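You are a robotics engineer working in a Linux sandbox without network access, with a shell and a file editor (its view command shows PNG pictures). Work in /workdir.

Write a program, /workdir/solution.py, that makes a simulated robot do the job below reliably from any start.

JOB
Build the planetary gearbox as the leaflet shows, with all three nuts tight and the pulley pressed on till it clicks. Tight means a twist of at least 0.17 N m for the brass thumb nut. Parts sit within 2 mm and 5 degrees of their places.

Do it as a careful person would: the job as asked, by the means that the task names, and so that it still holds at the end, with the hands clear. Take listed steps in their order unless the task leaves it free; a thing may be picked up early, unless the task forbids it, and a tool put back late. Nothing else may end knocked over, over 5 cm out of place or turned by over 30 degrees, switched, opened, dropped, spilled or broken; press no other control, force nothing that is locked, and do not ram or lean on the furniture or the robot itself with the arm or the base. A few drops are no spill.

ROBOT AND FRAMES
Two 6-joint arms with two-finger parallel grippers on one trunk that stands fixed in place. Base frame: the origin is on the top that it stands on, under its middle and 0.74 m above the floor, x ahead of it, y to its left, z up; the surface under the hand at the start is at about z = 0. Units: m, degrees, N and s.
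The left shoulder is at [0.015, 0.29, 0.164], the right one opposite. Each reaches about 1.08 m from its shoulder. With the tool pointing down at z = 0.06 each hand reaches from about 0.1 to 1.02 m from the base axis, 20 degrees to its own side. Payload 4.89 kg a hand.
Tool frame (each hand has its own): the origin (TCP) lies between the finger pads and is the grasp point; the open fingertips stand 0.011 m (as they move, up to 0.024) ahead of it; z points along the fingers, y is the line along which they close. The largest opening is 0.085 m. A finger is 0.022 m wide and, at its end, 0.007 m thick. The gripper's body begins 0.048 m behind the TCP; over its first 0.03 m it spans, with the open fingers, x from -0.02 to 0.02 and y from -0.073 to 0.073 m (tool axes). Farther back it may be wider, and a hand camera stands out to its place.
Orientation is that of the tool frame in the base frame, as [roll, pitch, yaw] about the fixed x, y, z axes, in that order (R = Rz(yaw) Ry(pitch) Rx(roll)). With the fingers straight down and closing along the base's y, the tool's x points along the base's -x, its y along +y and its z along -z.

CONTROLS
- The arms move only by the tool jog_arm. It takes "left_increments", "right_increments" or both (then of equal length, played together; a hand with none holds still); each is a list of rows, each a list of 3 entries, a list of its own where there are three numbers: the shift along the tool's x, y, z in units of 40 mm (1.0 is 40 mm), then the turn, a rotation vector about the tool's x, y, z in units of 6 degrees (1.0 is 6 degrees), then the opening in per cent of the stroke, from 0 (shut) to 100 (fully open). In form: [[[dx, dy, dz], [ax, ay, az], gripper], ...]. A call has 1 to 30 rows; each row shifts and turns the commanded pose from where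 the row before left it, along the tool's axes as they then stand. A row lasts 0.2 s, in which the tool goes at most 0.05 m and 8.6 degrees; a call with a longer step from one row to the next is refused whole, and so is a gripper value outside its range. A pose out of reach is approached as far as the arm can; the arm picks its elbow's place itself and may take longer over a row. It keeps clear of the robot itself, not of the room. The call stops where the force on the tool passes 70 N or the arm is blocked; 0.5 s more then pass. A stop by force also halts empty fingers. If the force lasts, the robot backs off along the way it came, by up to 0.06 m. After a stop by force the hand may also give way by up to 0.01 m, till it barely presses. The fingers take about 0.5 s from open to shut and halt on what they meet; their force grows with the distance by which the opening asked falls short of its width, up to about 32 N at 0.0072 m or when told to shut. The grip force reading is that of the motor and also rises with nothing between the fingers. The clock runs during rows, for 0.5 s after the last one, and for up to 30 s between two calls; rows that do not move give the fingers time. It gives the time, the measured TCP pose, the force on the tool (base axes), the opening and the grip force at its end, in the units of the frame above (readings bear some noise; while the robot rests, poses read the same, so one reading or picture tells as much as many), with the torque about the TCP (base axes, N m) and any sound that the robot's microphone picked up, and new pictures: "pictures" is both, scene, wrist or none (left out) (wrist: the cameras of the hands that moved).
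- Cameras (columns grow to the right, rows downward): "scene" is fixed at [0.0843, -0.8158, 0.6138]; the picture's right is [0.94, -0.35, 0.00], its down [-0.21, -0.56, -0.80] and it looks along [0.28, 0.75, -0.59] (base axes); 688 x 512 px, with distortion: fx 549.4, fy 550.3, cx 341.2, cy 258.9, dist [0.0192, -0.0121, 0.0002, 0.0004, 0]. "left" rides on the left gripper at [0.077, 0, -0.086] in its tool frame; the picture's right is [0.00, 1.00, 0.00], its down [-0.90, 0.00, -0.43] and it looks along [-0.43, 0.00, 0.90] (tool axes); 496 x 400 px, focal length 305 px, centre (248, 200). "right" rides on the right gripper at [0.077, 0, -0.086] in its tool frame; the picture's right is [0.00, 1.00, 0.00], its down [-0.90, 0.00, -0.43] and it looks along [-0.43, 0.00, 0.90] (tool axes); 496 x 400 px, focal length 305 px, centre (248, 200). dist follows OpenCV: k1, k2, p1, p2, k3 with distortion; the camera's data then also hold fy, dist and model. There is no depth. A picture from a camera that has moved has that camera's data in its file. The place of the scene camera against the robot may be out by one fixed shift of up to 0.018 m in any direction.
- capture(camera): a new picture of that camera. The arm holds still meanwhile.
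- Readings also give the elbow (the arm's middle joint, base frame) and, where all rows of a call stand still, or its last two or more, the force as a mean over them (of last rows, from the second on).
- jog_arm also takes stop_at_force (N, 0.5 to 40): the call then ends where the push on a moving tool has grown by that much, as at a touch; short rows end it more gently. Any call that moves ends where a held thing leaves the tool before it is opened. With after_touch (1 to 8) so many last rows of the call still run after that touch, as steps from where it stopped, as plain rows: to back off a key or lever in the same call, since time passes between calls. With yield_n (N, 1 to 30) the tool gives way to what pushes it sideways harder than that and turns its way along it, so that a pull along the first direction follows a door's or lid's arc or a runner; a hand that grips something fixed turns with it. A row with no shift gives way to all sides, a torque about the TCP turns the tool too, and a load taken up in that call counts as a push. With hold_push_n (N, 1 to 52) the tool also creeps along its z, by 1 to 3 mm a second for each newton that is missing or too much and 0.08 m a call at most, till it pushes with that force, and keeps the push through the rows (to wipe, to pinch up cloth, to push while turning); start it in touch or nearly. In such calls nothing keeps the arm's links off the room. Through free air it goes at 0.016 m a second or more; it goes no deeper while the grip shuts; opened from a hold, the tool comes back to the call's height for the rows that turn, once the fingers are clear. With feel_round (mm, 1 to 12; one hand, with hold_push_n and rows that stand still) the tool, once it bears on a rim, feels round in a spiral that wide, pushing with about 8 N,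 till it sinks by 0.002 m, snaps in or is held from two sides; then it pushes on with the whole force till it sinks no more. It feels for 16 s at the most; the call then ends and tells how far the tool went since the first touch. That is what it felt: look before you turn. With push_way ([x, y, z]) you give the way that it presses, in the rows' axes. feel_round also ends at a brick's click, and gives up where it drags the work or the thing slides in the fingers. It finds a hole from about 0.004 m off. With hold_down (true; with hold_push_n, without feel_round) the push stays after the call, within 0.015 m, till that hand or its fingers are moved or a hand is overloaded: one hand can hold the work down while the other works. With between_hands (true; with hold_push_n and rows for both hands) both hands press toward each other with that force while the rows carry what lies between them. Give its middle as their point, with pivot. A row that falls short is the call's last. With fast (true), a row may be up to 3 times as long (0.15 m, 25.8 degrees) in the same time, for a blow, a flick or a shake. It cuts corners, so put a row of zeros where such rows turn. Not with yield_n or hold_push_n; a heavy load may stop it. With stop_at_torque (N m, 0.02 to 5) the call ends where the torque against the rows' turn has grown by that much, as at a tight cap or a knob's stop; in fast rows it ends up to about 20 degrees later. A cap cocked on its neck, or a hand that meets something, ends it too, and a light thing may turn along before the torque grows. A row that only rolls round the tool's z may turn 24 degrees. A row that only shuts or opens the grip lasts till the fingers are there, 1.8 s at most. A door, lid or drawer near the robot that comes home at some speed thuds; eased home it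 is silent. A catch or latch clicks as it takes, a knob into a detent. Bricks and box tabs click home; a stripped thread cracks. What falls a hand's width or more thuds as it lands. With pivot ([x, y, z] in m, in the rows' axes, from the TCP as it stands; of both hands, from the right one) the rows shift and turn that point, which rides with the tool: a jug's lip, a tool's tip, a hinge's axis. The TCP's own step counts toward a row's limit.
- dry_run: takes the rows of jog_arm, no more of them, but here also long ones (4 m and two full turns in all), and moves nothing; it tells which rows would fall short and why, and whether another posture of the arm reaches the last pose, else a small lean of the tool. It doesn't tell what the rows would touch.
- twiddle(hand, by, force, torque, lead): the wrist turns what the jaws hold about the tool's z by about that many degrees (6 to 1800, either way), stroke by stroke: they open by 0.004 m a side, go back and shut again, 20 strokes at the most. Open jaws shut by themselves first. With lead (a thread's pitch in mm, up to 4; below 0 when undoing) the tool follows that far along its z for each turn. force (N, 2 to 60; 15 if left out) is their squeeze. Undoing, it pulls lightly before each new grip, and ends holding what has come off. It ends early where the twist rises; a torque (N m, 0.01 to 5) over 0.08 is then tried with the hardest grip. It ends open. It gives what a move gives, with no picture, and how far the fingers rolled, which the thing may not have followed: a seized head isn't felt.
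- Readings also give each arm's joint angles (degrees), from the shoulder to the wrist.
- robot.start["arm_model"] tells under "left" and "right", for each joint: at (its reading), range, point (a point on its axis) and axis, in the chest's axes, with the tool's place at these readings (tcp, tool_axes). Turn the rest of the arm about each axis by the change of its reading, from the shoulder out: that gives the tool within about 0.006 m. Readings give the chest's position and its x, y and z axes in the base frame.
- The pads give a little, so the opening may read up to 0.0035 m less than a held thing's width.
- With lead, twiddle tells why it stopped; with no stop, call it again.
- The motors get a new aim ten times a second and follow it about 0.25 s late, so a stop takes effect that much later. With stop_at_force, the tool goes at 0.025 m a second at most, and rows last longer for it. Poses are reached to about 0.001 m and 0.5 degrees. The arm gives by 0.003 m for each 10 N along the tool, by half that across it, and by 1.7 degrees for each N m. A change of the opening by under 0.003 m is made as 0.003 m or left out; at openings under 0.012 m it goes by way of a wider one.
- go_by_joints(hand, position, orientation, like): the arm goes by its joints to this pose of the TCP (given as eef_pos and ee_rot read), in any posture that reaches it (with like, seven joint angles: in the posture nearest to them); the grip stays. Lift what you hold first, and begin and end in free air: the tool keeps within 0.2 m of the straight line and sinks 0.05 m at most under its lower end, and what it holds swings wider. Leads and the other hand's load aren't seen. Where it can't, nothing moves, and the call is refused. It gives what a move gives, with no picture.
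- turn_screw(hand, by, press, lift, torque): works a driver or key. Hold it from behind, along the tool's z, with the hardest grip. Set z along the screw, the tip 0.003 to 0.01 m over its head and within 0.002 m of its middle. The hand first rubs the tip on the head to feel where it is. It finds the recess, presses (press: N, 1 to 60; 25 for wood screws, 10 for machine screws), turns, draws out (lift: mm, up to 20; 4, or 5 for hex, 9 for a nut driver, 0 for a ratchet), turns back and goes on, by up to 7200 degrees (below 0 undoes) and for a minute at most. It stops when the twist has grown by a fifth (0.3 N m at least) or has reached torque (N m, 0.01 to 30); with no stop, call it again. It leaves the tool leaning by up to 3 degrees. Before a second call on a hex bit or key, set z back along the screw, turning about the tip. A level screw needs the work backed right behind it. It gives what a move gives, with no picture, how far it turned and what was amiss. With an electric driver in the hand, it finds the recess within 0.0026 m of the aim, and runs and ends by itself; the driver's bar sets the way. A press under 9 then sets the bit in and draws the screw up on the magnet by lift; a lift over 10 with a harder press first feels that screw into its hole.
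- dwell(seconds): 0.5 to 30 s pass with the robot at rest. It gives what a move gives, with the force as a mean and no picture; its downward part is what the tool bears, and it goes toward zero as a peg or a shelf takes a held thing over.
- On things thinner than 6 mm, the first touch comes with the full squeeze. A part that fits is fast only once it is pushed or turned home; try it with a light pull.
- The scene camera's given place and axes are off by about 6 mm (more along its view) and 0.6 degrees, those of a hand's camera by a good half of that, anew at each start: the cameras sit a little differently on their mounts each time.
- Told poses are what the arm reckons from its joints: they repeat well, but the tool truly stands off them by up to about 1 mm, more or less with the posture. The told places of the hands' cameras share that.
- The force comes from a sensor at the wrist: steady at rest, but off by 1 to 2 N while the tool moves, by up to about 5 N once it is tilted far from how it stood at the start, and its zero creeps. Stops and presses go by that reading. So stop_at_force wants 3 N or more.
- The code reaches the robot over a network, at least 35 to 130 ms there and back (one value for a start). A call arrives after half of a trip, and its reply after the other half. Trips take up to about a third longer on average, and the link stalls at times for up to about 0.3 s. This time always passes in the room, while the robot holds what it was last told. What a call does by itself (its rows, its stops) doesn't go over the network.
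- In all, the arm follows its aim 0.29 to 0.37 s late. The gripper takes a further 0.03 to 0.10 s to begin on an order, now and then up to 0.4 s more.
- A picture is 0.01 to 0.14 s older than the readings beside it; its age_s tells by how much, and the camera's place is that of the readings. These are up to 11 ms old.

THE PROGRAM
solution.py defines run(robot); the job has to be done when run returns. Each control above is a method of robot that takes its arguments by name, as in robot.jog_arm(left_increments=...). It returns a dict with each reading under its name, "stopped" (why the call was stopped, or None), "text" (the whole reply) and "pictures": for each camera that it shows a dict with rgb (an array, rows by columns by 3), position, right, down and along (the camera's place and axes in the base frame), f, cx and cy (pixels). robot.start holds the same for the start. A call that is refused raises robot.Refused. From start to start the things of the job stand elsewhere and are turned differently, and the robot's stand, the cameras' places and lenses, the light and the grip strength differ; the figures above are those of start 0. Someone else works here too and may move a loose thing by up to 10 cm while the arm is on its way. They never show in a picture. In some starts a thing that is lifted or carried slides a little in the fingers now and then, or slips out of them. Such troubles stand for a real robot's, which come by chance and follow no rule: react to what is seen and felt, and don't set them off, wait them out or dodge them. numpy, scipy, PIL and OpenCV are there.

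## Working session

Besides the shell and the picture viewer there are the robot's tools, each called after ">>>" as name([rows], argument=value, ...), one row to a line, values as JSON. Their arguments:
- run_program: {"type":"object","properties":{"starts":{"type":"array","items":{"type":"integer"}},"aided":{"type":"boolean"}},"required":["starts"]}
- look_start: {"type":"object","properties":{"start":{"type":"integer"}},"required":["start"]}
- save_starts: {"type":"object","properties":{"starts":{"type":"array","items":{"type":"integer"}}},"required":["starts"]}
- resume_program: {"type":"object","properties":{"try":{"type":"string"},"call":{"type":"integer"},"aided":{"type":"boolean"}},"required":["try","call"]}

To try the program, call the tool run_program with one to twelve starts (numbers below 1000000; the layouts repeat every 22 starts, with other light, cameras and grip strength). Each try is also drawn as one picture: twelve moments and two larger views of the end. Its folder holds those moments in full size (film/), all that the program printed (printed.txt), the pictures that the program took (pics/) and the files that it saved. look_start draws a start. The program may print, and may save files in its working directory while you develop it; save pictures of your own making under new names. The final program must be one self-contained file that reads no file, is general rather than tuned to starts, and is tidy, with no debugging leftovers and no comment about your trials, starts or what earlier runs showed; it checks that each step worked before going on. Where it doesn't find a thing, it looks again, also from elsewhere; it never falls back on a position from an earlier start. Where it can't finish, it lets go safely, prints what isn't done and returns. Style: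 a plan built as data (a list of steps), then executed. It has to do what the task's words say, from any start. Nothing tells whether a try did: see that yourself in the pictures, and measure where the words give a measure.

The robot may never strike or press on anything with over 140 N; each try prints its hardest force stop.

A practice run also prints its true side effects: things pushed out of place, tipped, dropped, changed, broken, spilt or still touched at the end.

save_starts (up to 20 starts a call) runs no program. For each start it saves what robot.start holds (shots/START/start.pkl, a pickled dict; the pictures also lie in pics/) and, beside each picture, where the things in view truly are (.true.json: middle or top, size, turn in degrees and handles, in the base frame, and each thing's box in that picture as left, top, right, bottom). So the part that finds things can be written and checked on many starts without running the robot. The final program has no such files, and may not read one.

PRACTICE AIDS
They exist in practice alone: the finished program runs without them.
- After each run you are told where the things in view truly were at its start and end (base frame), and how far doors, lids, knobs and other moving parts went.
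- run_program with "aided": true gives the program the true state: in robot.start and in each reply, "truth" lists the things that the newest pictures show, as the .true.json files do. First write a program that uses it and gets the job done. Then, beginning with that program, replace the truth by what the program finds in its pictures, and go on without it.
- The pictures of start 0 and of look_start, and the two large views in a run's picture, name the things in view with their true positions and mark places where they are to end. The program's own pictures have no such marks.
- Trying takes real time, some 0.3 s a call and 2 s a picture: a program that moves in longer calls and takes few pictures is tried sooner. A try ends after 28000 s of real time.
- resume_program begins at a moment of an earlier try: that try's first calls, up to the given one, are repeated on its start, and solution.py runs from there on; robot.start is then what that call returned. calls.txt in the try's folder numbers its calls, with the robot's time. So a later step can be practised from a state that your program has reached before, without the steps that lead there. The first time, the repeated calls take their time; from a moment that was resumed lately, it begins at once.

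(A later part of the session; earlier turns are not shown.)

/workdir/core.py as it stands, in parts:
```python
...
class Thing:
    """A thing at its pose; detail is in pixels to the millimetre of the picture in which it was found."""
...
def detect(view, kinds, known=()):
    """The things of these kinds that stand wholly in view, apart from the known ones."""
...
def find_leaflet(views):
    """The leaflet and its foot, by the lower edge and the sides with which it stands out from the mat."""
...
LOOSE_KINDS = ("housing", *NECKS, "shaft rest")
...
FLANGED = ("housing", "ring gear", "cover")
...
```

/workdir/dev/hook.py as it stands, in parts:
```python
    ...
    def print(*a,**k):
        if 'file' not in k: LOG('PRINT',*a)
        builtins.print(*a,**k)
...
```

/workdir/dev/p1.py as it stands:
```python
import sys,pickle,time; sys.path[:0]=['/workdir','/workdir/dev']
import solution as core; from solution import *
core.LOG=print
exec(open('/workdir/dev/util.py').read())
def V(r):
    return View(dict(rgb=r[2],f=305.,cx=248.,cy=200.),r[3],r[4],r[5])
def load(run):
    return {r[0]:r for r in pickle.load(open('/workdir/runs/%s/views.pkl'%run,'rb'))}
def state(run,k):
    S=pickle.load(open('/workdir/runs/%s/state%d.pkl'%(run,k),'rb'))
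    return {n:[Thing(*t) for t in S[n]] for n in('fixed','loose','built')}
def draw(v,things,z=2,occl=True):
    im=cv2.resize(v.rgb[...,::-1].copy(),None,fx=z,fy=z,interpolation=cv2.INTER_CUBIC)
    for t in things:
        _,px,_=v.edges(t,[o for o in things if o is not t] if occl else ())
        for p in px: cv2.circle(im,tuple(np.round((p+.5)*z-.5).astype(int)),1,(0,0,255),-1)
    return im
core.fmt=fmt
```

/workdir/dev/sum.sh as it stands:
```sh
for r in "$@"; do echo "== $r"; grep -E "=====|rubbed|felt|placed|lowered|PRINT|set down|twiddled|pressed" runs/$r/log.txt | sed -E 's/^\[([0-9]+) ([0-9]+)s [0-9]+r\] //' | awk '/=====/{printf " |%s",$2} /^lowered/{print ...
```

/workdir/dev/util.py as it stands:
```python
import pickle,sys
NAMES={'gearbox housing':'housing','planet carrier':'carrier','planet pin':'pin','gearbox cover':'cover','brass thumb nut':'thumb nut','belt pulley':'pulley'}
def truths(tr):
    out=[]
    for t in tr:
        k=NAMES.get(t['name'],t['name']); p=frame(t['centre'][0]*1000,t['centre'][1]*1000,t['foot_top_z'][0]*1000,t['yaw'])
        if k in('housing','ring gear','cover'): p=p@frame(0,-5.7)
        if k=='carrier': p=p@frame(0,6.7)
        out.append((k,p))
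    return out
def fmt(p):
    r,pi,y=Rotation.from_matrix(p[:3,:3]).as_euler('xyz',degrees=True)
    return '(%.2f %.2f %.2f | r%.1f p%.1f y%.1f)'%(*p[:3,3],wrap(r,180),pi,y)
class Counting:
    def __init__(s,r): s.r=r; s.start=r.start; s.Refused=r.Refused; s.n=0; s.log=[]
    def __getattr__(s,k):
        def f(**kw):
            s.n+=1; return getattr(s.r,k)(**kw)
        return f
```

>>> run_program(starts=[661,662,666,674,675,676,677,678,679,680,660,668])

```text
start 661: the program ran to its end; ended at 1425 s after 303 calls; force stops 0; side effects: none; picture: runs/029_start661/film.png
truly, at the start (base frame, m): gearbox housing middle [0.308, 0.027, 0.034], turned -92.0 degrees; large bearing middle [0.186, 0.104, 0.006], turned -12.0 degrees; planet carrier middle [0.191, 0.299, 0.021], turned -38.0 degrees; planet pin middle [0.126, 0.129, 0.015], turned -146.0 degrees; planet gear middle [0.211, -0.115, 0.011], turned 88.0 degrees; planet pin middle [0.408, -0.033, 0.015], turned -52.0 degrees; planet gear middle [0.427, 0.138, 0.011], turned -25.0 degrees; planet pin middle [0.366, -0.064, 0.015], turned -11.0 degrees; planet gear middle [0.364, 0.365, 0.011], turned 120.0 degrees; ring gear middle [0.314, -0.146, 0.007], turned -97.0 degrees; sun gear middle [0.126, 0.041, 0.03], turned -17.0 degrees; gearbox cover middle [0.249, -0.302, 0.014], turned -167.0 degrees; small bearing middle [0.494, -0.333, 0.005], turned -47.0 degrees; brass thumb nut middle [0.397, 0.041, 0.007], turned 61.0 degrees; brass thumb nut middle [0.433, -0.232, 0.007], turned -175.0 degrees; brass thumb nut middle [0.442, -0.068, 0.007], turned -103.0 degrees
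truly, at the end (base frame, m): gearbox housing middle [0.307, 0.027, 0.034], turned -92.0 degrees; planet carrier middle [0.295, 0.027, 0.022], turned -93.0 degrees; planet pin middle [0.316, 0.049, 0.039], turned 171.0 degrees; planet gear middle [0.316, 0.049, 0.041], turned 107.0 degrees; planet pin middle [0.314, 0.003, 0.039], turned -55.0 degrees; planet gear middle [0.314, 0.003, 0.041], turned -61.0 degrees; planet pin middle [0.274, 0.028, 0.039], turned -5.0 degrees; planet gear middle [0.275, 0.029, 0.041], turned 58.0 degrees; ring gear middle [0.307, 0.027, 0.037], turned -93.0 degrees; sun gear middle [0.302, 0.027, 0.06], turned -6.0 degrees; gearbox cover middle [0.307, 0.027, 0.058], turned -93.0 degrees; brass thumb nut middle [0.356, 0.025, 0.069], turned 48.0 degrees; brass thumb nut middle [0.273, -0.019, 0.069], turned -168.0 degrees; brass thumb nut middle [0.277, 0.075, 0.069], turned -98.0 degrees; belt pulley middle [0.302, 0.027, 0.085], turned 97.0 degrees
While trying to seat the cover: the fingers did not get hold of the cover.
The gearbox is built.

start 662: the program ran to its end; ended at 1426 s after 308 calls; force stops 0; side effects: none; picture: runs/029_start662/film.png
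truly, at the start (base frame, m): gearbox housing middle [0.301, -0.03, 0.034], turned -90.0 degrees; large bearing middle [0.202, 0.043, 0.006], turned 5.0 degrees; planet carrier middle [0.13, 0.128, 0.021], turned 51.0 degrees; planet pin middle [0.386, -0.069, 0.015], turned -99.0 degrees; planet gear middle [0.459, 0.012, 0.011], turned 50.0 degrees; planet pin middle [0.404, -0.034, 0.015], turned -177.0 degrees; planet gear middle [0.395, 0.133, 0.011], turned 94.0 degrees; planet pin middle [0.24, 0.267, 0.015], turned -39.0 degrees; planet gear middle [0.399, 0.255, 0.011], turned 115.0 degrees; ring gear middle [0.346, -0.173, 0.007], turned 107.0 degrees; gearbox cover middle [0.298, -0.36, 0.014], turned 165.0 degrees; small bearing middle [0.223, -0.136, 0.005], turned -1.0 degrees; brass thumb nut middle [0.169, -0.011, 0.007], turned -167.0 degrees; brass thumb nut middle [0.149, -0.121, 0.007], turned 127.0 degrees; belt pulley middle [0.459, -0.149, 0.008], turned 16.0 degrees; gearbox leaflet middle [0.601, -0.083, 0.133], turned -90.0 degrees
truly, at the end (base frame, m): gearbox housing middle [0.299, -0.031, 0.034], turned -90.0 degrees; planet carrier middle [0.297, -0.038, 0.022], turned 29.0 degrees; planet pin middle [0.266, -0.031, 0.039], turned -111.0 degrees; planet gear middle [0.266, -0.031, 0.041], turned 59.0 degrees; planet pin middle [0.307, -0.055, 0.039], turned 175.0 degrees; planet gear middle [0.307, -0.008, 0.041], turned 85.0 degrees; planet pin middle [0.307, -0.008, 0.039], turned -93.0 degrees; planet gear middle [0.307, -0.055, 0.041], turned 60.0 degrees; ring gear middle [0.29, -0.036, 0.037], turned 150.0 degrees; gearbox cover middle [0.299, -0.032, 0.058], turned -90.0 degrees; small bearing middle [0.294, -0.031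, 0.071], turned 9.0 degrees; brass thumb nut middle [0.348, -0.032, 0.069], turned -42.0 degrees; belt pulley middle [0.294, -0.032, 0.085], turned 56.0 degrees
The gearbox is built.

start 666: the program ran to its end; ended at 1587 s after 347 calls; force stops 0; side effects: none; picture: runs/029_start666/film.png
truly, at the start (base frame, m): gearbox housing middle [0.32, -0.018, 0.034], turned -177.0 degrees; large bearing middle [0.066, 0.227, 0.006], turned -92.0 degrees; planet carrier middle [0.171, 0.238, 0.021], turned -179.0 degrees; planet pin middle [0.27, 0.406, 0.015], turned -76.0 degrees; planet gear middle [0.196, 0.348, 0.011], turned -51.0 degrees; planet pin middle [0.195, 0.009, 0.015], turned -130.0 degrees; planet gear middle [0.221, 0.057, 0.011], turned 141.0 degrees; planet pin middle [0.403, 0.149, 0.015], turned 26.0 degrees; planet gear middle [0.369, 0.308, 0.011], turned -138.0 degrees; ring gear middle [0.1, -0.107, 0.007], turned 174.0 degrees; sun gear middle [0.228, 0.132, 0.03], turned 97.0 degrees; gearbox cover middle [0.348, -0.373, 0.014], turned -173.0 degrees; small bearing middle [0.11, -0.292, 0.005], turned -3.0 degrees; brass thumb nut middle [0.332, 0.11, 0.007], turned 24.0 degrees; brass thumb nut middle [0.316, -0.131, 0.007], turned -149.0 degrees; brass thumb nut middle [0.35, 0.222, 0.007], turned -159.0 degrees
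truly, at the end (base frame, m): gearbox housing middle [0.319, -0.018, 0.034], turned -176.0 degrees; ring gear middle [0.318, -0.019, 0.037], turned -176.0 degrees; sun gear middle [0.318, -0.013, 0.06], turned 81.0 degrees; gearbox cover middle [0.318, -0.019, 0.058], turned -176.0 degrees; small bearing middle [0.318, -0.013, 0.071], turned 19.0 degrees; brass thumb nut middle [0.322, -0.067, 0.069], turned -14.0 degrees; brass thumb nut middle [0.27, 0.011, 0.069], turned -161.0 degrees; brass thumb nut middle [0.363, 0.018, 0.069], turned 161.0 degrees; belt pulley middle [0.318, -0.013, 0.085], turned -20.0 degrees; gauge rest middle [0.325, 0.86, 0.027], turned -90.0 degrees
While trying to seat the planet gear: the planet gear is not where it was.
The gearbox is built.

start 674: the program ran to its end; ended at 1931 s after 430 calls; force stops 0; side effects: none; picture: runs/029_start674/film.png
truly, at the start (base frame, m): gearbox housing middle [0.298, 0.066, 0.034], turned -84.0 degrees; large bearing middle [0.414, 0.023, 0.006], turned 11.0 degrees; planet carrier middle [0.449, 0.14, 0.021], turned -9.0 degrees; planet pin middle [0.357, 0.163, 0.015], turned 33.0 degrees; planet gear middle [0.267, 0.404, 0.011], turned -22.0 degrees; planet pin middle [0.377, 0.235, 0.015], turned 130.0 degrees; planet gear middle [0.45, 0.234, 0.011], turned -93.0 degrees; planet pin middle [0.219, 0.223, 0.015], turned 151.0 degrees; planet gear middle [0.41, 0.309, 0.011], turned -4.0 degrees; ring gear middle [0.337, -0.113, 0.007], turned -77.0 degrees; sun gear middle [0.156, 0.105, 0.03], turned 148.0 degrees; gearbox cover middle [0.193, -0.151, 0.014], turned -178.0 degrees; small bearing middle [0.171, 0.042, 0.005], turned -73.0 degrees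; brass thumb nut middle [0.278, -0.297, 0.007], turned 52.0 degrees; brass thumb nut middle [0.474, -0.012, 0.007], turned 111.0 degrees; brass thumb nut middle [0.222, -0.258, 0.007], turned -164.0 degrees
truly, at the end (base frame, m): gearbox housing middle [0.296, 0.064, 0.034], turned -84.0 degrees; planet carrier middle [0.284, 0.063, 0.022], turned -87.0 degrees; planet pin middle [0.303, 0.087, 0.039], turned -33.0 degrees; planet gear middle [0.264, 0.062, 0.041], turned -98.0 degrees; planet pin middle [0.264, 0.062, 0.039], turned 115.0 degrees; planet gear middle [0.303, 0.087, 0.041], turned -120.0 degrees; planet pin middle [0.305, 0.041, 0.039], turned -165.0 degrees; planet gear middle [0.305, 0.041, 0.041], turned -49.0 degrees; ring gear middle [0.296, 0.064, 0.037], turned -84.0 degrees; sun gear middle [0.29, 0.063, 0.06], turned 172.0 degrees; gearbox cover middle [0.288, 0.058, 0.058], turned 156.0 degrees; small bearing middle [0.29, 0.063, 0.071], turned -90.0 degrees; brass thumb nut middle [0.259, 0.107, 0.069], turned 56.0 degrees; brass thumb nut middle [0.344, 0.069, 0.069], turned -63.0 degrees; belt pulley middle [0.29, 0.063, 0.085], turned 10.0 degrees
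While trying to seat the large bearing: the large bearing slipped out of the fingers.
While trying to seat the ring gear: the ring gear slipped out of the fingers.
While trying to screw the thumb nut: the thumb nut slipped out of the fingers.
While trying to screw the thumb nut: the thumb nut slipped out of the fingers.
While trying to screw the thumb nut: the thumb nut slipped out of the fingers.
The gearbox is built.

start 675: the program ran to its end; ended at 1584 s after 367 calls; force stops 0; side effects: none; picture: runs/029_start675/film.png
truly, at the start (base frame, m): gearbox housing middle [0.178, -0.08, 0.034], turned -177.0 degrees; large bearing middle [0.435, 0.256, 0.006], turned -12.0 degrees; planet carrier middle [0.353, 0.368, 0.021], turned 27.0 degrees; planet pin middle [0.472, 0.192, 0.015], turned -108.0 degrees; planet pin middle [0.275, 0.09, 0.015], turned 132.0 degrees; planet gear middle [0.347, -0.021, 0.011], turned -56.0 degrees; planet gear middle [0.392, 0.102, 0.011], turned -2.0 degrees; ring gear middle [0.311, -0.139, 0.007], turned 88.0 degrees; sun gear middle [0.482, 0.013, 0.03], turned -91.0 degrees; gearbox cover middle [0.511, -0.22, 0.014], turned 92.0 degrees; brass thumb nut middle [0.239, 0.18, 0.007], turned 91.0 degrees; brass thumb nut middle [0.361, 0.036, 0.007], turned 157.0 degrees; brass thumb nut middle [0.419, -0.094, 0.007], turned -75.0 degrees; belt pulley middle [0.263, 0.039, 0.008], turned -172.0 degrees; gearbox leaflet middle [0.617, 0.072, 0.133], turned -89.0 degrees; shaft rest middle [0.31, 0.22, 0.011], turned -90.0 degrees
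truly, at the end (base frame, m): gearbox housing middle [0.177, -0.081, 0.034], turned -175.0 degrees; ring gear middle [0.171, -0.072, 0.037], turned 65.0 degrees; sun gear middle [0.176, -0.075, 0.06], turned -53.0 degrees; gearbox cover middle [0.176, -0.081, 0.058], turned -175.0 degrees; small bearing middle [0.176, -0.075, 0.071], turned 79.0 degrees; brass thumb nut middle [0.22, -0.044, 0.069], turned 27.0 degrees; brass thumb nut middle [0.181, -0.129, 0.069], turned 127.0 degrees; brass thumb nut middle [0.127, -0.052, 0.069], turned -60.0 degrees; belt pulley middle [0.176, -0.075, 0.085], turned 161.0 degrees
While trying to seat the ring gear: the fingers did not get hold of the ring gear.
The gearbox is built.

start 676: the program did not end by itself; ended at 89 s after 21 calls; force stops 0; side effects: none; picture: runs/029_start676/film.png
truly, at the start (base frame, m): gearbox housing middle [0.398, 0.041, 0.034], turned 8.0 degrees; large bearing middle [0.159, 0.187, 0.006], turned 45.0 degrees; planet carrier middle [0.279, 0.022, 0.021], turned 12.0 degrees; planet pin middle [0.22, 0.091, 0.015], turned -125.0 degrees; planet gear middle [0.415, 0.231, 0.011], turned 93.0 degrees; planet pin middle [0.4, 0.352, 0.015], turned 123.0 degrees; planet gear middle [0.171, 0.279, 0.011], turned -15.0 degrees; planet pin middle [0.217, 0.237, 0.015], turned 93.0 degrees; planet gear middle [0.245, 0.287, 0.011], turned 169.0 degrees; ring gear middle [0.285, -0.119, 0.007], turned -111.0 degrees; sun gear middle [0.245, 0.157, 0.03], turned -44.0 degrees; gearbox cover middle [0.315, -0.352, 0.014], turned 157.0 degrees; small bearing middle [0.375, -0.234, 0.005], turned -33.0 degrees; brass thumb nut middle [0.116, 0.048, 0.007], turned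 177.0 degrees; brass thumb nut middle [0.057, -0.078, 0.007], turned -5.0 degrees; brass thumb nut middle [0.576, -0.199, 0.007], turned 170.0 degrees
truly, at the end (base frame, m): gearbox housing middle [0.398, 0.041, 0.034], turned 8.0 degrees; large bearing middle [0.159, 0.187, 0.006], turned 45.0 degrees; planet carrier middle [0.279, 0.022, 0.021], turned 12.0 degrees; planet pin middle [0.22, 0.091, 0.015], turned -125.0 degrees; planet gear middle [0.415, 0.231, 0.011], turned 93.0 degrees; planet pin middle [0.4, 0.352, 0.015], turned 123.0 degrees; planet gear middle [0.171, 0.279, 0.011], turned -15.0 degrees; planet pin middle [0.217, 0.237, 0.015], turned 93.0 degrees; planet gear middle [0.245, 0.287, 0.011], turned 169.0 degrees; ring gear middle [0.285, -0.119, 0.007], turned -111.0 degrees; sun gear middle [0.245, 0.157, 0.03], turned -44.0 degrees; gearbox cover middle [0.315, -0.352, 0.014], turned 157.0 degrees; small bearing middle [0.375, -0.234, 0.005], turned -33.0 degrees; brass thumb nut middle [0.116, 0.048, 0.007], turned 177.0 degrees; brass thumb nut middle [0.057, -0.078, 0.007], turned -5.0 degrees; belt pulley middle [0.441, -0.08, 0.008], turned 9.0 degrees

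start 677: the simulator could not run this start; take another

start 678: the program ran to its end; ended at 1455 s after 315 calls; force stops 0; side effects: none; picture: runs/029_start678/film.png
truly, at the start (base frame, m): gearbox housing middle [0.311, -0.012, 0.034], turned -92.0 degrees; large bearing middle [0.198, 0.129, 0.006], turned -74.0 degrees; planet carrier middle [0.412, 0.112, 0.021], turned -18.0 degrees; planet pin middle [0.386, 0.172, 0.015], turned 2.0 degrees; planet gear middle [0.464, -0.051, 0.011], turned 6.0 degrees; planet pin middle [0.214, 0.037, 0.015], turned -37.0 degrees; planet gear middle [0.431, 0.226, 0.011], turned 25.0 degrees; ring gear middle [0.317, -0.146, 0.007], turned -85.0 degrees; sun gear middle [0.261, -0.318, 0.03], turned 176.0 degrees; gearbox cover middle [0.349, -0.438, 0.014], turned 86.0 degrees; small bearing middle [0.158, -0.067, 0.005], turned 144.0 degrees; brass thumb nut middle [0.459, -0.153, 0.007], turned 179.0 degrees; brass thumb nut middle [0.42, -0.302, 0.007], turned 68.0 degrees; brass thumb nut middle [0.413, 0.022, 0.007], turned 72.0 degrees; belt pulley middle [0.201, -0.203, 0.008], turned 62.0 degrees; gearbox leaflet middle [0.601, -0.016, 0.133], turned -89.0 degrees
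truly, at the end (base frame, m): gearbox housing middle [0.309, -0.014, 0.034], turned -93.0 degrees; planet carrier middle [0.297, -0.014, 0.022], turned -92.0 degrees; planet pin middle [0.318, 0.009, 0.039], turned 70.0 degrees; planet gear middle [0.276, -0.013, 0.041], turned -136.0 degrees; planet pin middle [0.276, -0.013, 0.039], turned -26.0 degrees; planet gear middle [0.316, -0.038, 0.041], turned -15.0 degrees; planet pin middle [0.316, -0.038, 0.039], turned -35.0 degrees; planet gear middle [0.318, 0.009, 0.041], turned -16.0 degrees; ring gear middle [0.309, -0.014, 0.037], turned -93.0 degrees; gearbox cover middle [0.3, -0.018, 0.058], turned 147.0 degrees; small bearing middle [0.303, -0.013, 0.071], turned 121.0 degrees; brass thumb nut middle [0.279, 0.035, 0.069], turned -169.0 degrees; brass thumb nut middle [0.274, -0.059, 0.069], turned 86.0 degrees; brass thumb nut middle [0.357, -0.016, 0.069], turned -100.0 degrees; belt pulley middle [0.303, -0.014, 0.085], turned 91.0 degrees
While trying to seat the planet gear: the planet gear slipped out of the fingers.
The gearbox is built.

start 679: the program ran to its end; ended at 1517 s after 329 calls; force stops 0; side effects: none; picture: runs/029_start679/film.png
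truly, at the start (base frame, m): gearbox housing middle [0.245, 0.052, 0.034], turned -88.0 degrees; large bearing middle [0.156, 0.209, 0.006], turned -22.0 degrees; planet carrier middle [0.24, 0.434, 0.021], turned 14.0 degrees; planet pin middle [0.243, -0.028, 0.015], turned -39.0 degrees; planet gear middle [0.096, 0.113, 0.011], turned 154.0 degrees; planet pin middle [0.435, 0.362, 0.015], turned -71.0 degrees; planet gear middle [0.399, 0.263, 0.011], turned 104.0 degrees; planet pin middle [0.09, 0.028, 0.015], turned -142.0 degrees; planet gear middle [0.351, 0.097, 0.011], turned -37.0 degrees; ring gear middle [0.277, -0.139, 0.007], turned -78.0 degrees; sun gear middle [0.171, -0.037, 0.03], turned 10.0 degrees; gearbox cover middle [0.279, -0.283, 0.014], turned -93.0 degrees; brass thumb nut middle [0.176, -0.145, 0.007], turned -120.0 degrees; brass thumb nut middle [0.487, -0.284, 0.007], turned 143.0 degrees; brass thumb nut middle [0.368, -0.389, 0.007], turned 27.0 degrees; belt pulley middle [0.381, -0.018, 0.008], turned -122.0 degrees
truly, at the end (base frame, m): gearbox housing middle [0.244, 0.051, 0.034], turned -88.0 degrees; planet carrier middle [0.231, 0.051, 0.022], turned -89.0 degrees; planet pin middle [0.211, 0.051, 0.039], turned -8.0 degrees; planet gear middle [0.251, 0.075, 0.041], turned -179.0 degrees; planet pin middle [0.251, 0.028, 0.039], turned -141.0 degrees; planet gear middle [0.211, 0.051, 0.041], turned 63.0 degrees; planet pin middle [0.251, 0.075, 0.039], turned -151.0 degrees; planet gear middle [0.252, 0.028, 0.041], turned -34.0 degrees; ring gear middle [0.244, 0.051, 0.037], turned -89.0 degrees; sun gear middle [0.238, 0.052, 0.06], turned 29.0 degrees; gearbox cover middle [0.244, 0.052, 0.058], turned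 -88.0 degrees; small bearing middle [0.238, 0.052, 0.071], turned -64.0 degrees; brass thumb nut middle [0.209, 0.097, 0.069], turned -123.0 degrees; brass thumb nut middle [0.292, 0.053, 0.069], turned 162.0 degrees; brass thumb nut middle [0.213, 0.004, 0.069], turned 68.0 degrees; belt pulley middle [0.238, 0.052, 0.085], turned -96.0 degrees
The gearbox is built.

start 680: the program ran to its end; ended at 1560 s after 355 calls; force stops 0; side effects: none; picture: runs/029_start680/film.png
truly, at the start (base frame, m): gearbox housing middle [0.269, 0.014, 0.034], turned -81.0 degrees; large bearing middle [0.339, 0.135, 0.006], turned -171.0 degrees; planet carrier middle [0.141, 0.228, 0.021], turned 124.0 degrees; planet pin middle [0.319, 0.352, 0.015], turned 14.0 degrees; planet pin middle [0.358, 0.298, 0.015], turned -93.0 degrees; planet gear middle [0.055, 0.132, 0.011], turned -43.0 degrees; planet pin middle [0.145, 0.101, 0.015], turned -21.0 degrees; planet gear middle [0.391, 0.245, 0.011], turned 128.0 degrees; ring gear middle [0.305, -0.139, 0.007], turned -98.0 degrees; sun gear middle [0.154, -0.093, 0.03], turned 19.0 degrees; gearbox cover middle [0.286, -0.294, 0.014], turned -71.0 degrees; small bearing middle [0.407, -0.044, 0.005], turned 169.0 degrees; brass thumb nut middle [0.37, 0.076, 0.007], turned -32.0 degrees; brass thumb nut middle [0.022, -0.074, 0.007], turned 53.0 degrees; brass thumb nut middle [0.431, 0.119, 0.007], turned -91.0 degrees; belt pulley middle [0.154, -0.008, 0.008], turned -98.0 degrees
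truly, at the end (base frame, m): gearbox housing middle [0.268, 0.012, 0.034], turned -82.0 degrees; planet carrier middle [0.256, 0.011, 0.022], turned -86.0 degrees; planet pin middle [0.278, -0.011, 0.039], turned -58.0 degrees; planet gear middle [0.274, 0.036, 0.041], turned -45.0 degrees; planet pin middle [0.274, 0.036, 0.039], turned -176.0 degrees; planet gear middle [0.236, 0.009, 0.041], turned -21.0 degrees; planet pin middle [0.236, 0.009, 0.039], turned 2.0 degrees; planet gear middle [0.278, -0.01, 0.041], turned 75.0 degrees; ring gear middle [0.268, 0.012, 0.037], turned -82.0 degrees; sun gear middle [0.263, 0.011, 0.06], turned 22.0 degrees; gearbox cover middle [0.268, 0.012, 0.058], turned -82.0 degrees; small bearing middle [0.263, 0.011, 0.071], turned -165.0 degrees; brass thumb nut middle [0.242, -0.039, 0.069], turned -63.0 degrees; brass thumb nut middle [0.229, 0.054, 0.069], turned 36.0 degrees; brass thumb nut middle [0.316, 0.019, 0.069], turned -120.0 degrees; belt pulley middle [0.263, 0.011, 0.085], turned -113.0 degrees
While trying to seat the carrier: the carrier is not where it was.
While trying to seat the planet gear: the planet gear slipped out of the fingers.
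The gearbox is built.

start 660: the program ran to its end; ended at 1501 s after 319 calls; force stops 0; side effects: none; picture: runs/029_start660/film.png
truly, at the start (base frame, m): gearbox housing middle [0.398, -0.022, 0.034], turned 30.0 degrees; large bearing middle [0.121, 0.098, 0.006], turned 155.0 degrees; planet carrier middle [0.177, 0.305, 0.021], turned -98.0 degrees; planet gear middle [0.477, 0.21, 0.011], turned -79.0 degrees; planet pin middle [0.43, 0.267, 0.015], turned 112.0 degrees; planet gear middle [0.404, 0.32, 0.011], turned -21.0 degrees; planet gear middle [0.227, 0.168, 0.011], turned 109.0 degrees; ring gear middle [0.357, -0.177, 0.007], turned -84.0 degrees; sun gear middle [0.2, -0.088, 0.03], turned -136.0 degrees; gearbox cover middle [0.318, -0.314, 0.014], turned -87.0 degrees; small bearing middle [0.48, -0.313, 0.005], turned -20.0 degrees; brass thumb nut middle [0.254, -0.152, 0.007], turned 53.0 degrees; belt pulley middle [0.092, -0.134, 0.008], turned -11.0 degrees; gearbox leaflet middle [0.592, -0.061, 0.133], turned -90.0 degrees; shaft rest middle [0.31, 0.17, 0.011], turned -90.0 degrees
truly, at the end (base frame, m): gearbox housing middle [0.396, -0.024, 0.034], turned 30.0 degrees; planet carrier middle [0.392, -0.028, 0.022], turned -93.0 degrees; planet pin middle [0.414, -0.006, 0.039], turned 135.0 degrees; planet gear middle [0.414, -0.006, 0.041], turned -103.0 degrees; planet pin middle [0.411, -0.053, 0.039], turned 70.0 degrees; planet gear middle [0.411, -0.053, 0.041], turned -55.0 degrees; planet pin middle [0.372, -0.027, 0.039], turned 23.0 degrees; planet gear middle [0.372, -0.027, 0.041], turned 89.0 degrees; ring gear middle [0.405, -0.029, 0.037], turned -90.0 degrees; sun gear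 middle [0.399, -0.029, 0.06], turned -103.0 degrees; gearbox cover middle [0.405, -0.029, 0.058], turned -90.0 degrees; small bearing middle [0.399, -0.029, 0.071], turned 27.0 degrees; brass thumb nut middle [0.372, -0.076, 0.069], turned 52.0 degrees; brass thumb nut middle [0.453, -0.029, 0.069], turned 13.0 degrees; brass thumb nut middle [0.372, 0.018, 0.069], turned 20.0 degrees; belt pulley middle [0.399, -0.029, 0.085], turned -45.0 degrees
The gearbox is built.

start 668: the simulator could not run this start; take another
```

```bash
cd /workdir; ls runs/029_start676 runs/029_start677 runs/029_start668 2>&1 | head -30; cat runs/029_start676/printed.txt; tail -5 runs/029_start676/log.txt | cut -c1-200; tail -3 runs/029_start676/calls.txt | cut -c1-200; free -m; cat /sys/fs/cgroup/memory.max /sys/fs/cgroup/memory.peak /sys/fs/cgroup/memory.events 2>/dev/null; dmesg 2>/dev/null | tail -5; df -h /workdir | tail -1; sh dev/sum.sh 029_start661 029_start662 029_start666 029_start674 029_start675 029_start678 029_start679 029_start680 029_start660
```

```text
runs/029_start668:
log.txt
pics
printed.txt
solution.py
state0.pkl

runs/029_start676:
calls.txt
film
film.png
log.txt
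pics
printed.txt
solution.py
state0.pkl

runs/029_start677:
log.txt
pics
printed.txt
solution.py
state0.pkl
[12 34s 80r] found [('cover', '(317.44 -346.48 0.00 | r0.0 p0.0 y38.1)', np.float64(0.71)), ('ring gear', '(280.18 -118.56 0.00 | r0.0 p0.0 y9.5)', np.float64(0.64))]
[12 34s 87r] found [('ring gear', '(279.04 -117.36 0.00 | r0.0 p0.0 y9.6)', np.float64(0.62))]
[12 34s 90r] found []
[16 62s 118r] calibration housing (398.44 35.39 0.00 | r0.0 p0.0 y8.1) (77.42 -0.57 -88.45 | r-25.4 p0.0 y89.7) [0.61 0.61 0.57 0.6 ]
[21 88s 154r] calibration housing (398.48 35.44 0.00 | r0.0 p0.0 y7.4) (72.50 1.20 -84.79 | r-25.3 p-0.1 y90.3) [0.61 0.62 0.63 0.63]
19 81.0 s jog_arm
20 84.7 s jog_arm
21 88.5 s jog_arm
               total        used        free      shared  buff/cache   available
Mem:            3984         374        3340          13         501        3610
Swap:              0           0           0
/dev/vda        252G  7.1G   75G   9% /
== 029_start661
 |0 |1 |2 |3 L-3.0 R L-2.5 FEEL L0.2 P0.91 |4 relay L0.2 P0.8 |5 L1.2 P0.57 |6 L1.0 P0.35 P0.77 |7 L0.8 P0.75 |8 L0.1 P0.77 |9 L0.4 P0.65 |10 L0.2 P0.71 |11 L0.3 P0.73 |12 L0.1 P0.57 |13 [While trying to seat the cover: the fingers did not get hold] L0.8 P0.73 |14 L-0.2 T-3.5 T-2.3 T-1.5 P0.77 |15 L-0.5 T-2.3 T0.4 T1.5 P0.77 |16 L-0.4 T-2.4 T0.9 T1.0 P0.8 |17 L0.1 P0.86 |18 L-0.0 P0.82 |19 F20 [The gearbox is built.]
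== 029_start662
 |0 |1 |2 |3 L-0.1 P0.91 |4 L-0.4 P0.76 |5 relay L1.5 P0.48 |6 L1.4 P0.31 P0.76 |7 L-4.5 R L1.2 P0.61 |8 L-0.6 P0.76 |9 L0.2 P0.58 |10 L0.2 P0.63 |11 L0.1 P0.63 |12 L-11.9 R L0.0 P0.6 |13 relay L-19.6 R L-0.4 P0.7 |14 relay L-0.0 T-3.0 T-0.5 T0.4 P0.74 |15 L-0.5 T-2.3 T1.1 T0.1 P0.81 |16 L-0.3 T-4.0 T-1.0 T1.0 P0.75 |17 L-3.8 R L0.0 P0.78 |18 L-0.1 P0.8 |19 F20 [The gearbox is built.]
== 029_start666
 |0 |1 |2 |3 relay L-3.3 R L0.5 P0.92 |4 relay L0.4 P0.75 |5 L1.3 P0.64 |6 L1.1 P0.57 |7 relay L0.7 P0.56 |8 L-0.1 P0.78 |9 relay L-0.4 P0.67 |10 L0.2 P0.64 |11 [While trying to seat the planet gear: the planet gear is not] L-0.1 P0.64 |12 L0.0 P0.57 |13 L-22.4 R L0.5 P0.75 |14 L-0.3 T-3.6 T-1.9 T-1.0 P0.88 |15 L-0.4 T-2.4 T-0.1 T0.5 P0.89 |16 L-0.3 T-2.3 T0.7 T0.8 P0.8 |17 relay L-4.3 R L-3.5 R L0.3 P0.83 |18 L0.3 P0.83 |19 F20 [The gearbox is built.]
== 029_start674
 |0 |1 |2 |3 [While trying to seat the large bearing: the large bearing sl] L0.1 P0.91 |4 L-17.2 R L0.2 P0.81 |5 L1.2 P0.43 |6 L-0.4 P0.4 P0.74 |7 relay L0.6 P0.65 |8 [While trying to seat the ring gear: the ring gear slipped ou] L-28.2 R L0.4 P0.75 |9 relay L0.2 P0.68 |10 L-0.2 P0.67 |11 L-0.2 P0.73 |12 L-0.0 P0.59 |13 L-0.6 P0.74 |14 [While trying to screw the thumb nut: the thumb nut slipped o] relay L-0.2 T-2.0 T1.0 T2.1 T1.2 T2.0 T0.8 P0.76 |15 [While trying to screw the thumb nut: the thumb nut slipped o] L-0.1 T-3.0 T0.2 T1.5 P0.81 |16 [While trying to screw the thumb nut: the thumb nut slipped o] relay L0.1 T-2.1 T-0.1 T1.5 P0.79 |17 L-0.0 P0.8 |18 L-8.5 R L-0.1 P0.76 |19 F20 [The gearbox is built.]
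== 029_start675
 |0 |1 |2 relay |3 L-5.3 R L-0.0 P0.92 |4 L-17.6 R L-0.5 P0.8 |5 L0.9 P0.5 |6 relay L0.4 P0.74 |7 relay L1.2 P0.53 |8 [While trying to seat the ring gear: the fingers did not get ] L-0.2 P0.77 |9 L0.1 P0.66 |10 L-0.1 P0.64 |11 relay L-0.2 P0.69 |12 L-10.6 R L-0.0 P0.67 |13 L0.4 P0.73 |14 L-0.3 T-1.8 T1.1 T-0.0 P0.87 |15 relay L-0.4 T-2.2 T-1.6 T-1.4 P0.79 |16 L-0.2 T-2.6 T0.7 T0.3 P0.84 |17 L-9.3 R L-0.2 P0.9 |18 L-9.1 R L0.4 P0.83 |19 F20 [The gearbox is built.]
== 029_start678
 |0 |1 |2 |3 L0.2 P0.93 |4 L-0.3 P0.82 |5 L1.0 P0.6 |6 L0.8 P0.42 |7 L0.7 P0.72 |8 L-0.3 P0.77 |9 [While trying to seat the planet gear: the planet gear slippe] relay L0.0 P0.65 |10 L-11.0 R L0.2 P0.68 |11 L-11.2 R L-0.1 P0.69 |12 relay L-0.3 P0.57 |13 L0.6 P0.69 |14 L-0.4 T-2.8 T-0.1 T0.4 P0.77 |15 L-0.2 T-2.4 T0.6 T1.4 P0.8 |16 L-0.1 T-2.6 T-0.5 T0.8 P0.74 |17 L-8.4 R L0.0 P0.77 |18 L0.0 P0.79 |19 F20 [The gearbox is built.]
== 029_start679
 |0 |1 |2 |3 relay L-0.1 P0.91 |4 relay L0.0 P0.77 |5 L-3.9 R L1.4 P0.76 |6 relay L1.1 P0.52 |7 L1.1 P0.43 |8 L0.2 P0.78 |9 L-0.1 P0.7 |10 L-0.0 P0.53 |11 L0.1 P0.62 |12 L0.1 P0.61 |13 relay L-21.4 R L0.6 P0.76 |14 L-0.1 T-3.4 T-1.1 T-0.8 P0.79 |15 L0.0 T-2.0 T0.9 T0.8 P0.84 |16 L-0.1 T-3.2 T-0.5 T0.1 P0.83 |17 L-0.0 P0.83 |18 L0.2 P0.84 |19 F20 [The gearbox is built.]
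== 029_start680
 |0 |1 |2 |3 L-4.4 R L0.2 P0.91 |4 [While trying to seat the carrier: the carrier is not where i] relay L0.1 P0.73 |5 L1.3 P0.46 |6 L-4.3 R L0.7 P0.75 |7 L1.1 P0.67 |8 L-36.9 R L-0.3 P0.74 |9 [While trying to seat the planet gear: the planet gear slippe] relay L0.1 P0.62 |10 L0.1 P0.72 |11 L-0.1 P0.6 |12 L0.0 P0.63 |13 relay L-15.1 R L-6.1 R L0.8 P0.73 |14 relay L-0.2 T-2.8 T-0.7 T0.3 P0.76 |15 L0.0 T-1.9 T0.1 T1.1 P0.83 |16 L0.1 T-1.9 T1.6 T0.2 P0.81 |17 L0.2 P0.81 |18 L-8.7 R L0.1 P0.82 |19 F20 F32 [The gearbox is built.]
== 029_start660
 |0 |1 |2 |3 L-3.2 R L-2.5 FEEL L0.5 P0.92 |4 relay L0.2 P0.78 |5 L0.7 P0.31 P0.77 |6 L0.8 P0.5 |7 L0.7 P0.44 |8 L-14.8 R L-1.9 R L-0.4 P0.77 |9 L-0.1 P0.71 |10 L0.0 P0.65 |11 L0.3 P0.61 |12 L0.1 P0.58 |13 L0.3 P0.73 |14 relay L-0.4 T-3.6 T-0.8 T-0.1 P0.74 |15 relay L-0.4 T-1.9 T1.5 T-0.4 P0.84 |16 L-0.1 T-2.6 T0.2 T1.6 T-0.6 P0.82 |17 L0.2 P0.79 |18 L0.2 P0.81 |19 F20 [The gearbox is built.]
```

```bash
cd /workdir && for r in 676 677 668; do echo == $r; cut -c1-90 runs/029_start$r/log.txt | tail -4; ls -la --time-style=full-iso runs/029_start$r/log.txt runs/029_start$r/state0.pkl | awk '{print $7,$9}'; ls runs/029_start$r/pics | wc -l; done; for r in 661 662 666 674 675 678 679 680 660; do echo $r $(ls -la --time-style=full-iso runs/029_start$r/state0.pkl runs/029_start$r/log.txt | awk '{print substr($7,1,8)}'); done; cat > /tmp/m.py <<'E'
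import sys,resource,time; sys.path.insert(0,'/workdir/dev')
def rss(): return resource.getrusage(0).ru_maxrss//1024
from p1 import *
print('import',rss())
R=list(load('029_start661').values()); print('loaded',rss())
R=R[:16]
t=time.time(); views=[V(r) for r in R[:8]]; print(rss()); fx=find_leaflet(views); print('leaflet',rss(),time.time()-t)
for v in views: detect(v,FLANGED,[Thing('stand',np.eye(4)),*fx])
print('detect',rss(),time.time()-t)
v2=[V(r) for r in R[:8]]
for v in v2: detect(v,LOOSE_KINDS,[Thing('stand',np.eye(4)),*fx])
print('detect2',rss(),time.time()-t)
print({k:(x.dtype,x.nbytes>>10) for k,x in vars(v2[0]).items() if hasattr(x,'nbytes')})
E
python3 /tmp/m.py; nproc
```

```text
== 676
[12 34s 87r] found [('ring gear', '(279.04 -117.36 0.00 | r0.0 p0.0 y9.6)', np.float64(0.6
[12 34s 90r] found []
[16 62s 118r] calibration housing (398.44 35.39 0.00 | r0.0 p0.0 y8.1) (77.42 -0.57 -88.45
[21 88s 154r] calibration housing (398.48 35.44 0.00 | r0.0 p0.0 y7.4) (72.50 1.20 -84.79 
03:31:27.655963913 runs/029_start676/log.txt
03:28:53.637330607 runs/029_start676/state0.pkl
38
== 677
[12 34s 103r] found []
[16 64s 134r] calibration housing (253.42 50.87 0.00 | r0.0 p0.0 y29.1) (71.19 -2.06 -81.2
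[21 91s 223r] calibration housing (253.74 50.93 0.00 | r0.0 p0.0 y29.4) (81.17 1.94 -92.78
[21 91s 712r] found [('pulley', '(420.87 -23.82 0.00 | r0.0 p0.0 y-0.1)', np.float64(0.7))
03:40:49.399990768 runs/029_start677/log.txt
03:28:57.683956743 runs/029_start677/state0.pkl
38
== 668
[21 91s 212r] found [('housing', '(118.23 228.76 0.00 | r0.0 p0.0 y85.8)', np.float64(0.62
[21 91s 280r] found [('cover', '(441.31 -397.57 0.00 | r0.0 p0.0 y67.8)', np.float64(0.67)
[21 91s 746r] found [('cover', '(441.09 -398.60 0.00 | r0.0 p0.0 y67.2)', np.float64(0.67)
[21 91s 785r] found [('ring gear', '(106.65 -107.00 0.00 | r0.0 p0.0 y40.4)', np.float64(0
03:41:05.615991543 runs/029_start668/log.txt
03:28:00.365933666 runs/029_start668/state0.pkl
38
661 04:16:28 03:28:59
662 04:18:32 03:28:01
666 04:21:35 03:27:59
674 04:28:18 03:28:32
675 04:21:02 03:28:28
678 04:17:15 03:28:33
679 04:18:59 03:27:59
680 04:18:20 03:28:30
660 04:18:20 03:28:55
import 84
loaded 135
140
leaflet 264 3.935883045196533
detect 264 9.985812902450562
detect2 373 32.54851317405701
{'rgb': (dtype('uint8'), 581), 'tool': (dtype('float64'), 0), 'mount': (dtype('float64'), 0), 'centre': (dtype('float64'), 0), 'tones': (dtype('float32'), 2325), 'tensor': (dtype('float32'), 2325), 'grain': (dtype('float32'), 0), 'clear': (dtype('bool'), 193), 'looks': (dtype('float32'), 4650), 'gains': (dtype('float32'), 5425)}
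2
```

```bash
cd /workdir && grep -B3 -A3 "SLIP" runs/029_start674/log.txt | grep -v "gearbox by\|found" | cut -c1-190 | tail -22; for r in 661 675; do grep -B3 -A2 "did not get hold" runs/029_start$r/log.txt | cut -c1-230; done; grep "twiddled" runs/029_start674/log.txt | head -6 | cut -c1-330
```

```text
[131 433s 1084r] PRINT While trying to seat the ring gear: the ring gear slipped out of the fingers.
--
[236 809s 1455r] hold right (473.53 -12.72 29.92 | r0.0 p0.0 y-150.3) 22 14 direct part (473.53 -12.72 0.00 | r0.0 p0.0 y-0.3)
[239 815s 1459r] grip 21.6 26.3 err (-0.54 -0.62 -0.38 | r-0.3 p0.2 y0.4) None
[240 817s 1461r]    said ['stopped in row 4 (right hand): the held thing left the tool; the commanded pose is now the measured one']
[240 817s 1461r] SLIP thumb nut (440.74 9.51 15.69 | r-0.2 p-0.5 y10.3) gearbox [148. -55. -12.] ['stopped in row 4 (right hand): the held thing left the tool; the commanded pose is now the 
[243 824s 1465r]   lies None
[243 824s 1465r] PRINT While trying to screw the thumb nut: the thumb nut slipped out of the fingers.
--
[287 1279s 2482r] hold right (228.20 -256.85 27.95 | r0.0 p-25.0 y-164.4) 22 14 relay part (222.04 -258.57 0.00 | r0.0 p0.0 y0.6)
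[290 1287s 2488r] grip 22.1 26.7 err (-0.10 0.60 -0.43 | r-0.2 p-0.1 y0.3) None
[292 1291s 2494r]    said ['stopped in row 6 (right hand): the held thing left the tool; the commanded pose is now the measured one']
[292 1291s 2494r] SLIP thumb nut (249.62 -219.93 16.01 | r-0.0 p0.1 y0.7) gearbox [ -40. -284.  -11.] ['stopped in row 6 (right hand): the held thing left the tool; the commanded pose is now
[295 1297s 2504r]   lies None
[295 1297s 2504r] PRINT While trying to screw the thumb nut: the thumb nut slipped out of the fingers.
--
[336 1530s 2990r] hold right (259.67 -242.57 32.98 | r0.0 p-10.0 y110.8) 22 14 relay part (254.93 -230.04 10.90 | r-90.0 p0.0 y20.8)
[339 1539s 2994r] grip 21.1 26.9 err (-0.95 -0.12 -0.09 | r0.3 p0.0 y-0.3) None
[341 1542s 2998r]    said ['stopped in row 6 (right hand): the held thing left the tool; the commanded pose is now the measured one']
[341 1542s 2998r] SLIP thumb nut (263.09 -248.81 30.81 | r66.4 p1.1 y38.2) gearbox [ -22. -317.   -1.] ['stopped in row 6 (right hand): the held thing left the tool; the commanded pose is no
[344 1550s 3005r]   lies None
[344 1550s 3005r] PRINT While trying to screw the thumb nut: the thumb nut slipped out of the fingers.
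[186 628s 1268r] hold right (248.80 -296.37 44.97 | r0.0 p-25.0 y178.6) 42 14 relay part (247.39 -296.33 0.00 | r0.0 p0.0 y73.6)
[189 639s 1272r] grip 0.0 28.4 err (0.25 -0.14 0.41 | r-0.3 p0.1 y-0.0) None
[192 646s 1278r] found [('cover', '(289.97 -226.23 0.00 | r0.0 p0.0 y75.6)', np.float64(0.76)), ('small bearing', '(492.36 -332.48 0.00 | r0.0 p0.0 y0.6)', np.float64(0.76)), ('thumb nut', '(431.85 -232.10 0.00 | r0.0 p0.0 y0.2)',
[192 646s 1278r] PRINT While trying to seat the cover: the fingers did not get hold of the cover.
[195 663s 1288r] gearbox by ring gear (-0.12 0.22 0.00 | r0.0 p0.0 y0.1) 0.75
[195 663s 1290r] carrier (-0.21 0.08 1.00 | r0.0 p0.0 y-1.9)
[141 460s 1110r] hold right (340.19 -184.40 27.36 | r0.0 p0.0 y-152.4) 23.2 14 direct part (316.62 -139.28 0.00 | r0.0 p0.0 y87.6)
[143 466s 1115r] grip 37.3 0.0 err (-0.41 0.12 -9.44 | r-0.2 p-0.2 y0.2) stopped in row 5 (right hand): the force on the tool changed by as much as was asked; the commanded pose now lies on the row's line, as far along as the tool
[146 472s 1122r] found [('ring gear', '(285.14 -216.28 0.00 | r0.0 p0.0 y87.1)', np.float64(0.72)), ('pulley', '(263.51 39.12 0.00 | r0.0 p0.0 y1.9)', np.float64(0.7)), ('planet gear', '(347.37 -21.54 0.00 | r0.0 p0.0 y-8.1)', np.
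[146 472s 1122r] PRINT While trying to seat the ring gear: the fingers did not get hold of the ring gear.
[148 484s 1129r] gearbox by housing (-0.03 0.17 0.00 | r0.0 p0.0 y0.3) 0.67
[148 484s 1129r] carrier (-0.13 -0.31 1.00 | r0.0 p0.0 y-119.8)
[270 953s 1621r] twiddled (-0.15 0.86 -1.96 | r-0.4 p-0.4 y-150.5) ['fingers rolled: 1110.0', 'strokes: 7'] [0.01 0.14 0.01]
[272 1025s 1822r] twiddled (-0.79 1.01 1.04 | r0.2 p-0.2 y-150.1) ['fingers rolled: 1080.0', 'strokes: 7'] [0.03 0.05 0.  ]
[274 1089s 1963r] twiddled (-0.69 1.72 2.14 | r0.3 p-0.7 y-140.9) ['fingers rolled: 541.0', 'strokes: 7'] [0.04 0.05 0.  ]
[276 1152s 2128r] twiddled (-1.43 2.36 1.24 | r-0.9 p0.0 y-18.0) ['fingers rolled: 285.0', 'strokes: 7'] [ 0.06  0.06 -0.01]
[278 1216s 2308r] twiddled (-1.12 2.40 2.04 | r0.1 p-0.8 y-135.5) ['fingers rolled: 590.0', 'strokes: 9'] [-0.04  0.12  0.  ]
[280 1263s 2460r] twiddled (-1.24 2.89 0.84 | r-0.6 p0.4 y17.1) ['fingers rolled: 266.0', 'strokes: 5', 'stopped: the twist at the wrist rose to the torque asked for'] [0.04 0.11 0.01]
```

```bash
cd /workdir && for d in runs/029_* runs/026_*; do [ -f $d/log.txt ] || continue; echo -n "${d#runs/0} F$(grep -m1 ' grip ' $d/log.txt | awk '{print $6}'): "; grep -E "twiddled|===== 1[3-6]" $d/log.txt | sed -E "s/.*=====.*/|/; s/.*twiddled \(([-0-9.]+) ([-0-9.]+) ([-0-9.]+) .*rolled: ([0-9]+).0', 'strokes: ([0-9]+)'(, 'stopped: (.*)')?\].*/\4\/\5 \7/; s/the twist at the wrist rose to the torque asked for/OK/" | tr '\n' ' '; echo; done 2>/dev/null | cut -c1-330
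```

```text
29_start660 F28.8: | | 1040/7  900/6  253/5 OK | 1060/7  1080/7  28/2 OK | 1050/7  900/6  477/8  34/2 OK 
29_start661 F34.2: | | 1070/7  900/6  200/4 OK | 1060/7  900/6  200/4 OK | 1050/7  900/6  230/4 OK 
29_start662 F36.9: | | 1060/7  900/6  224/4 OK | 1040/7  900/6  224/4 OK | 1050/7  900/6  379/5 OK 
29_start666 F35.8: | | 1070/7  900/6  201/4 OK | 1050/7  900/6  231/4 OK | 1070/7  900/6  226/4 OK 
29_start668 F: 
29_start674 F26.3: | | 1110/7  1080/7  541/7  285/7  590/9  266/5 OK | 1050/7  900/6  227/5 OK | 1040/7  900/6  484/8 OK 
29_start675 F37.7: | | 1070/7  900/6  202/4 OK | 1060/7  900/6  202/4 OK | 1060/7  900/6  202/4 OK 
29_start676 F: 
29_start677 F: 
29_start678 F34.5: | | 1070/7  900/6  200/4 OK | 1060/7  900/6  225/4 OK | 1050/7  900/6  380/5 OK 
29_start679 F39.9: | | 1070/7  900/6  199/4 OK | 1060/7  900/6  225/4 OK | 1050/7  900/6  224/4 OK 
29_start680 F27.8: | | 1060/7  900/6  225/4 OK | 1050/7  900/6  225/4 OK | 1050/7  900/6  225/4 OK 
26_start330 F26.4: 
26_start333 F41.2: | 1070/7  900/6  227/4 OK | 1060/7  900/6  227/4 OK | 1040/7  900/6  227/4 OK | 
26_start334 F31.3: | 1080/7  900/6  201/4 OK | 1060/7  900/6  226/4 OK | 1050/7  910/6  226/4 OK | 
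26_start335 F36.7: | 1060/7  900/6  202/4 OK | 1060/7  1080/7  56/2 OK | 1060/7  900/6  361/5 OK | 
26_start337 F30.8: | 1060/7  900/6  226/4 OK | 1060/7  900/6  481/9 OK | 1040/7  900/6  252/4 OK | 
26_start338 F30.7: 
26_start339 F38.5: | 1070/7  1080/7  40/2 OK 1180/7  999/8 OK | 1050/7  1080/7  83/3 OK | 1050/7  900/6  228/4 OK | 
26_start340 F31.3: | 1060/7  1080/7  34/2 OK | 1050/7  1080/7  569/8 OK | 1050/7  1080/7  181/4 OK | 
26_start341 F40.7: | 1070/7  900/6  217/4 OK | 1120/7  900/6  128/3 OK | 1050/7  1080/7  201/4 OK | 
26_start342 F39.6: | 1060/7  1080/7  36/2 OK | 1060/7  1080/7  20/2 OK | 1050/7  1080/7  39/2 OK | 
26_start343 F36.9: | 1060/7  900/6  225/4 OK | 1060/7  900/6  200/4 OK | 1030/7  900/6  380/5 OK | 
26_start351 F22.7: 
```

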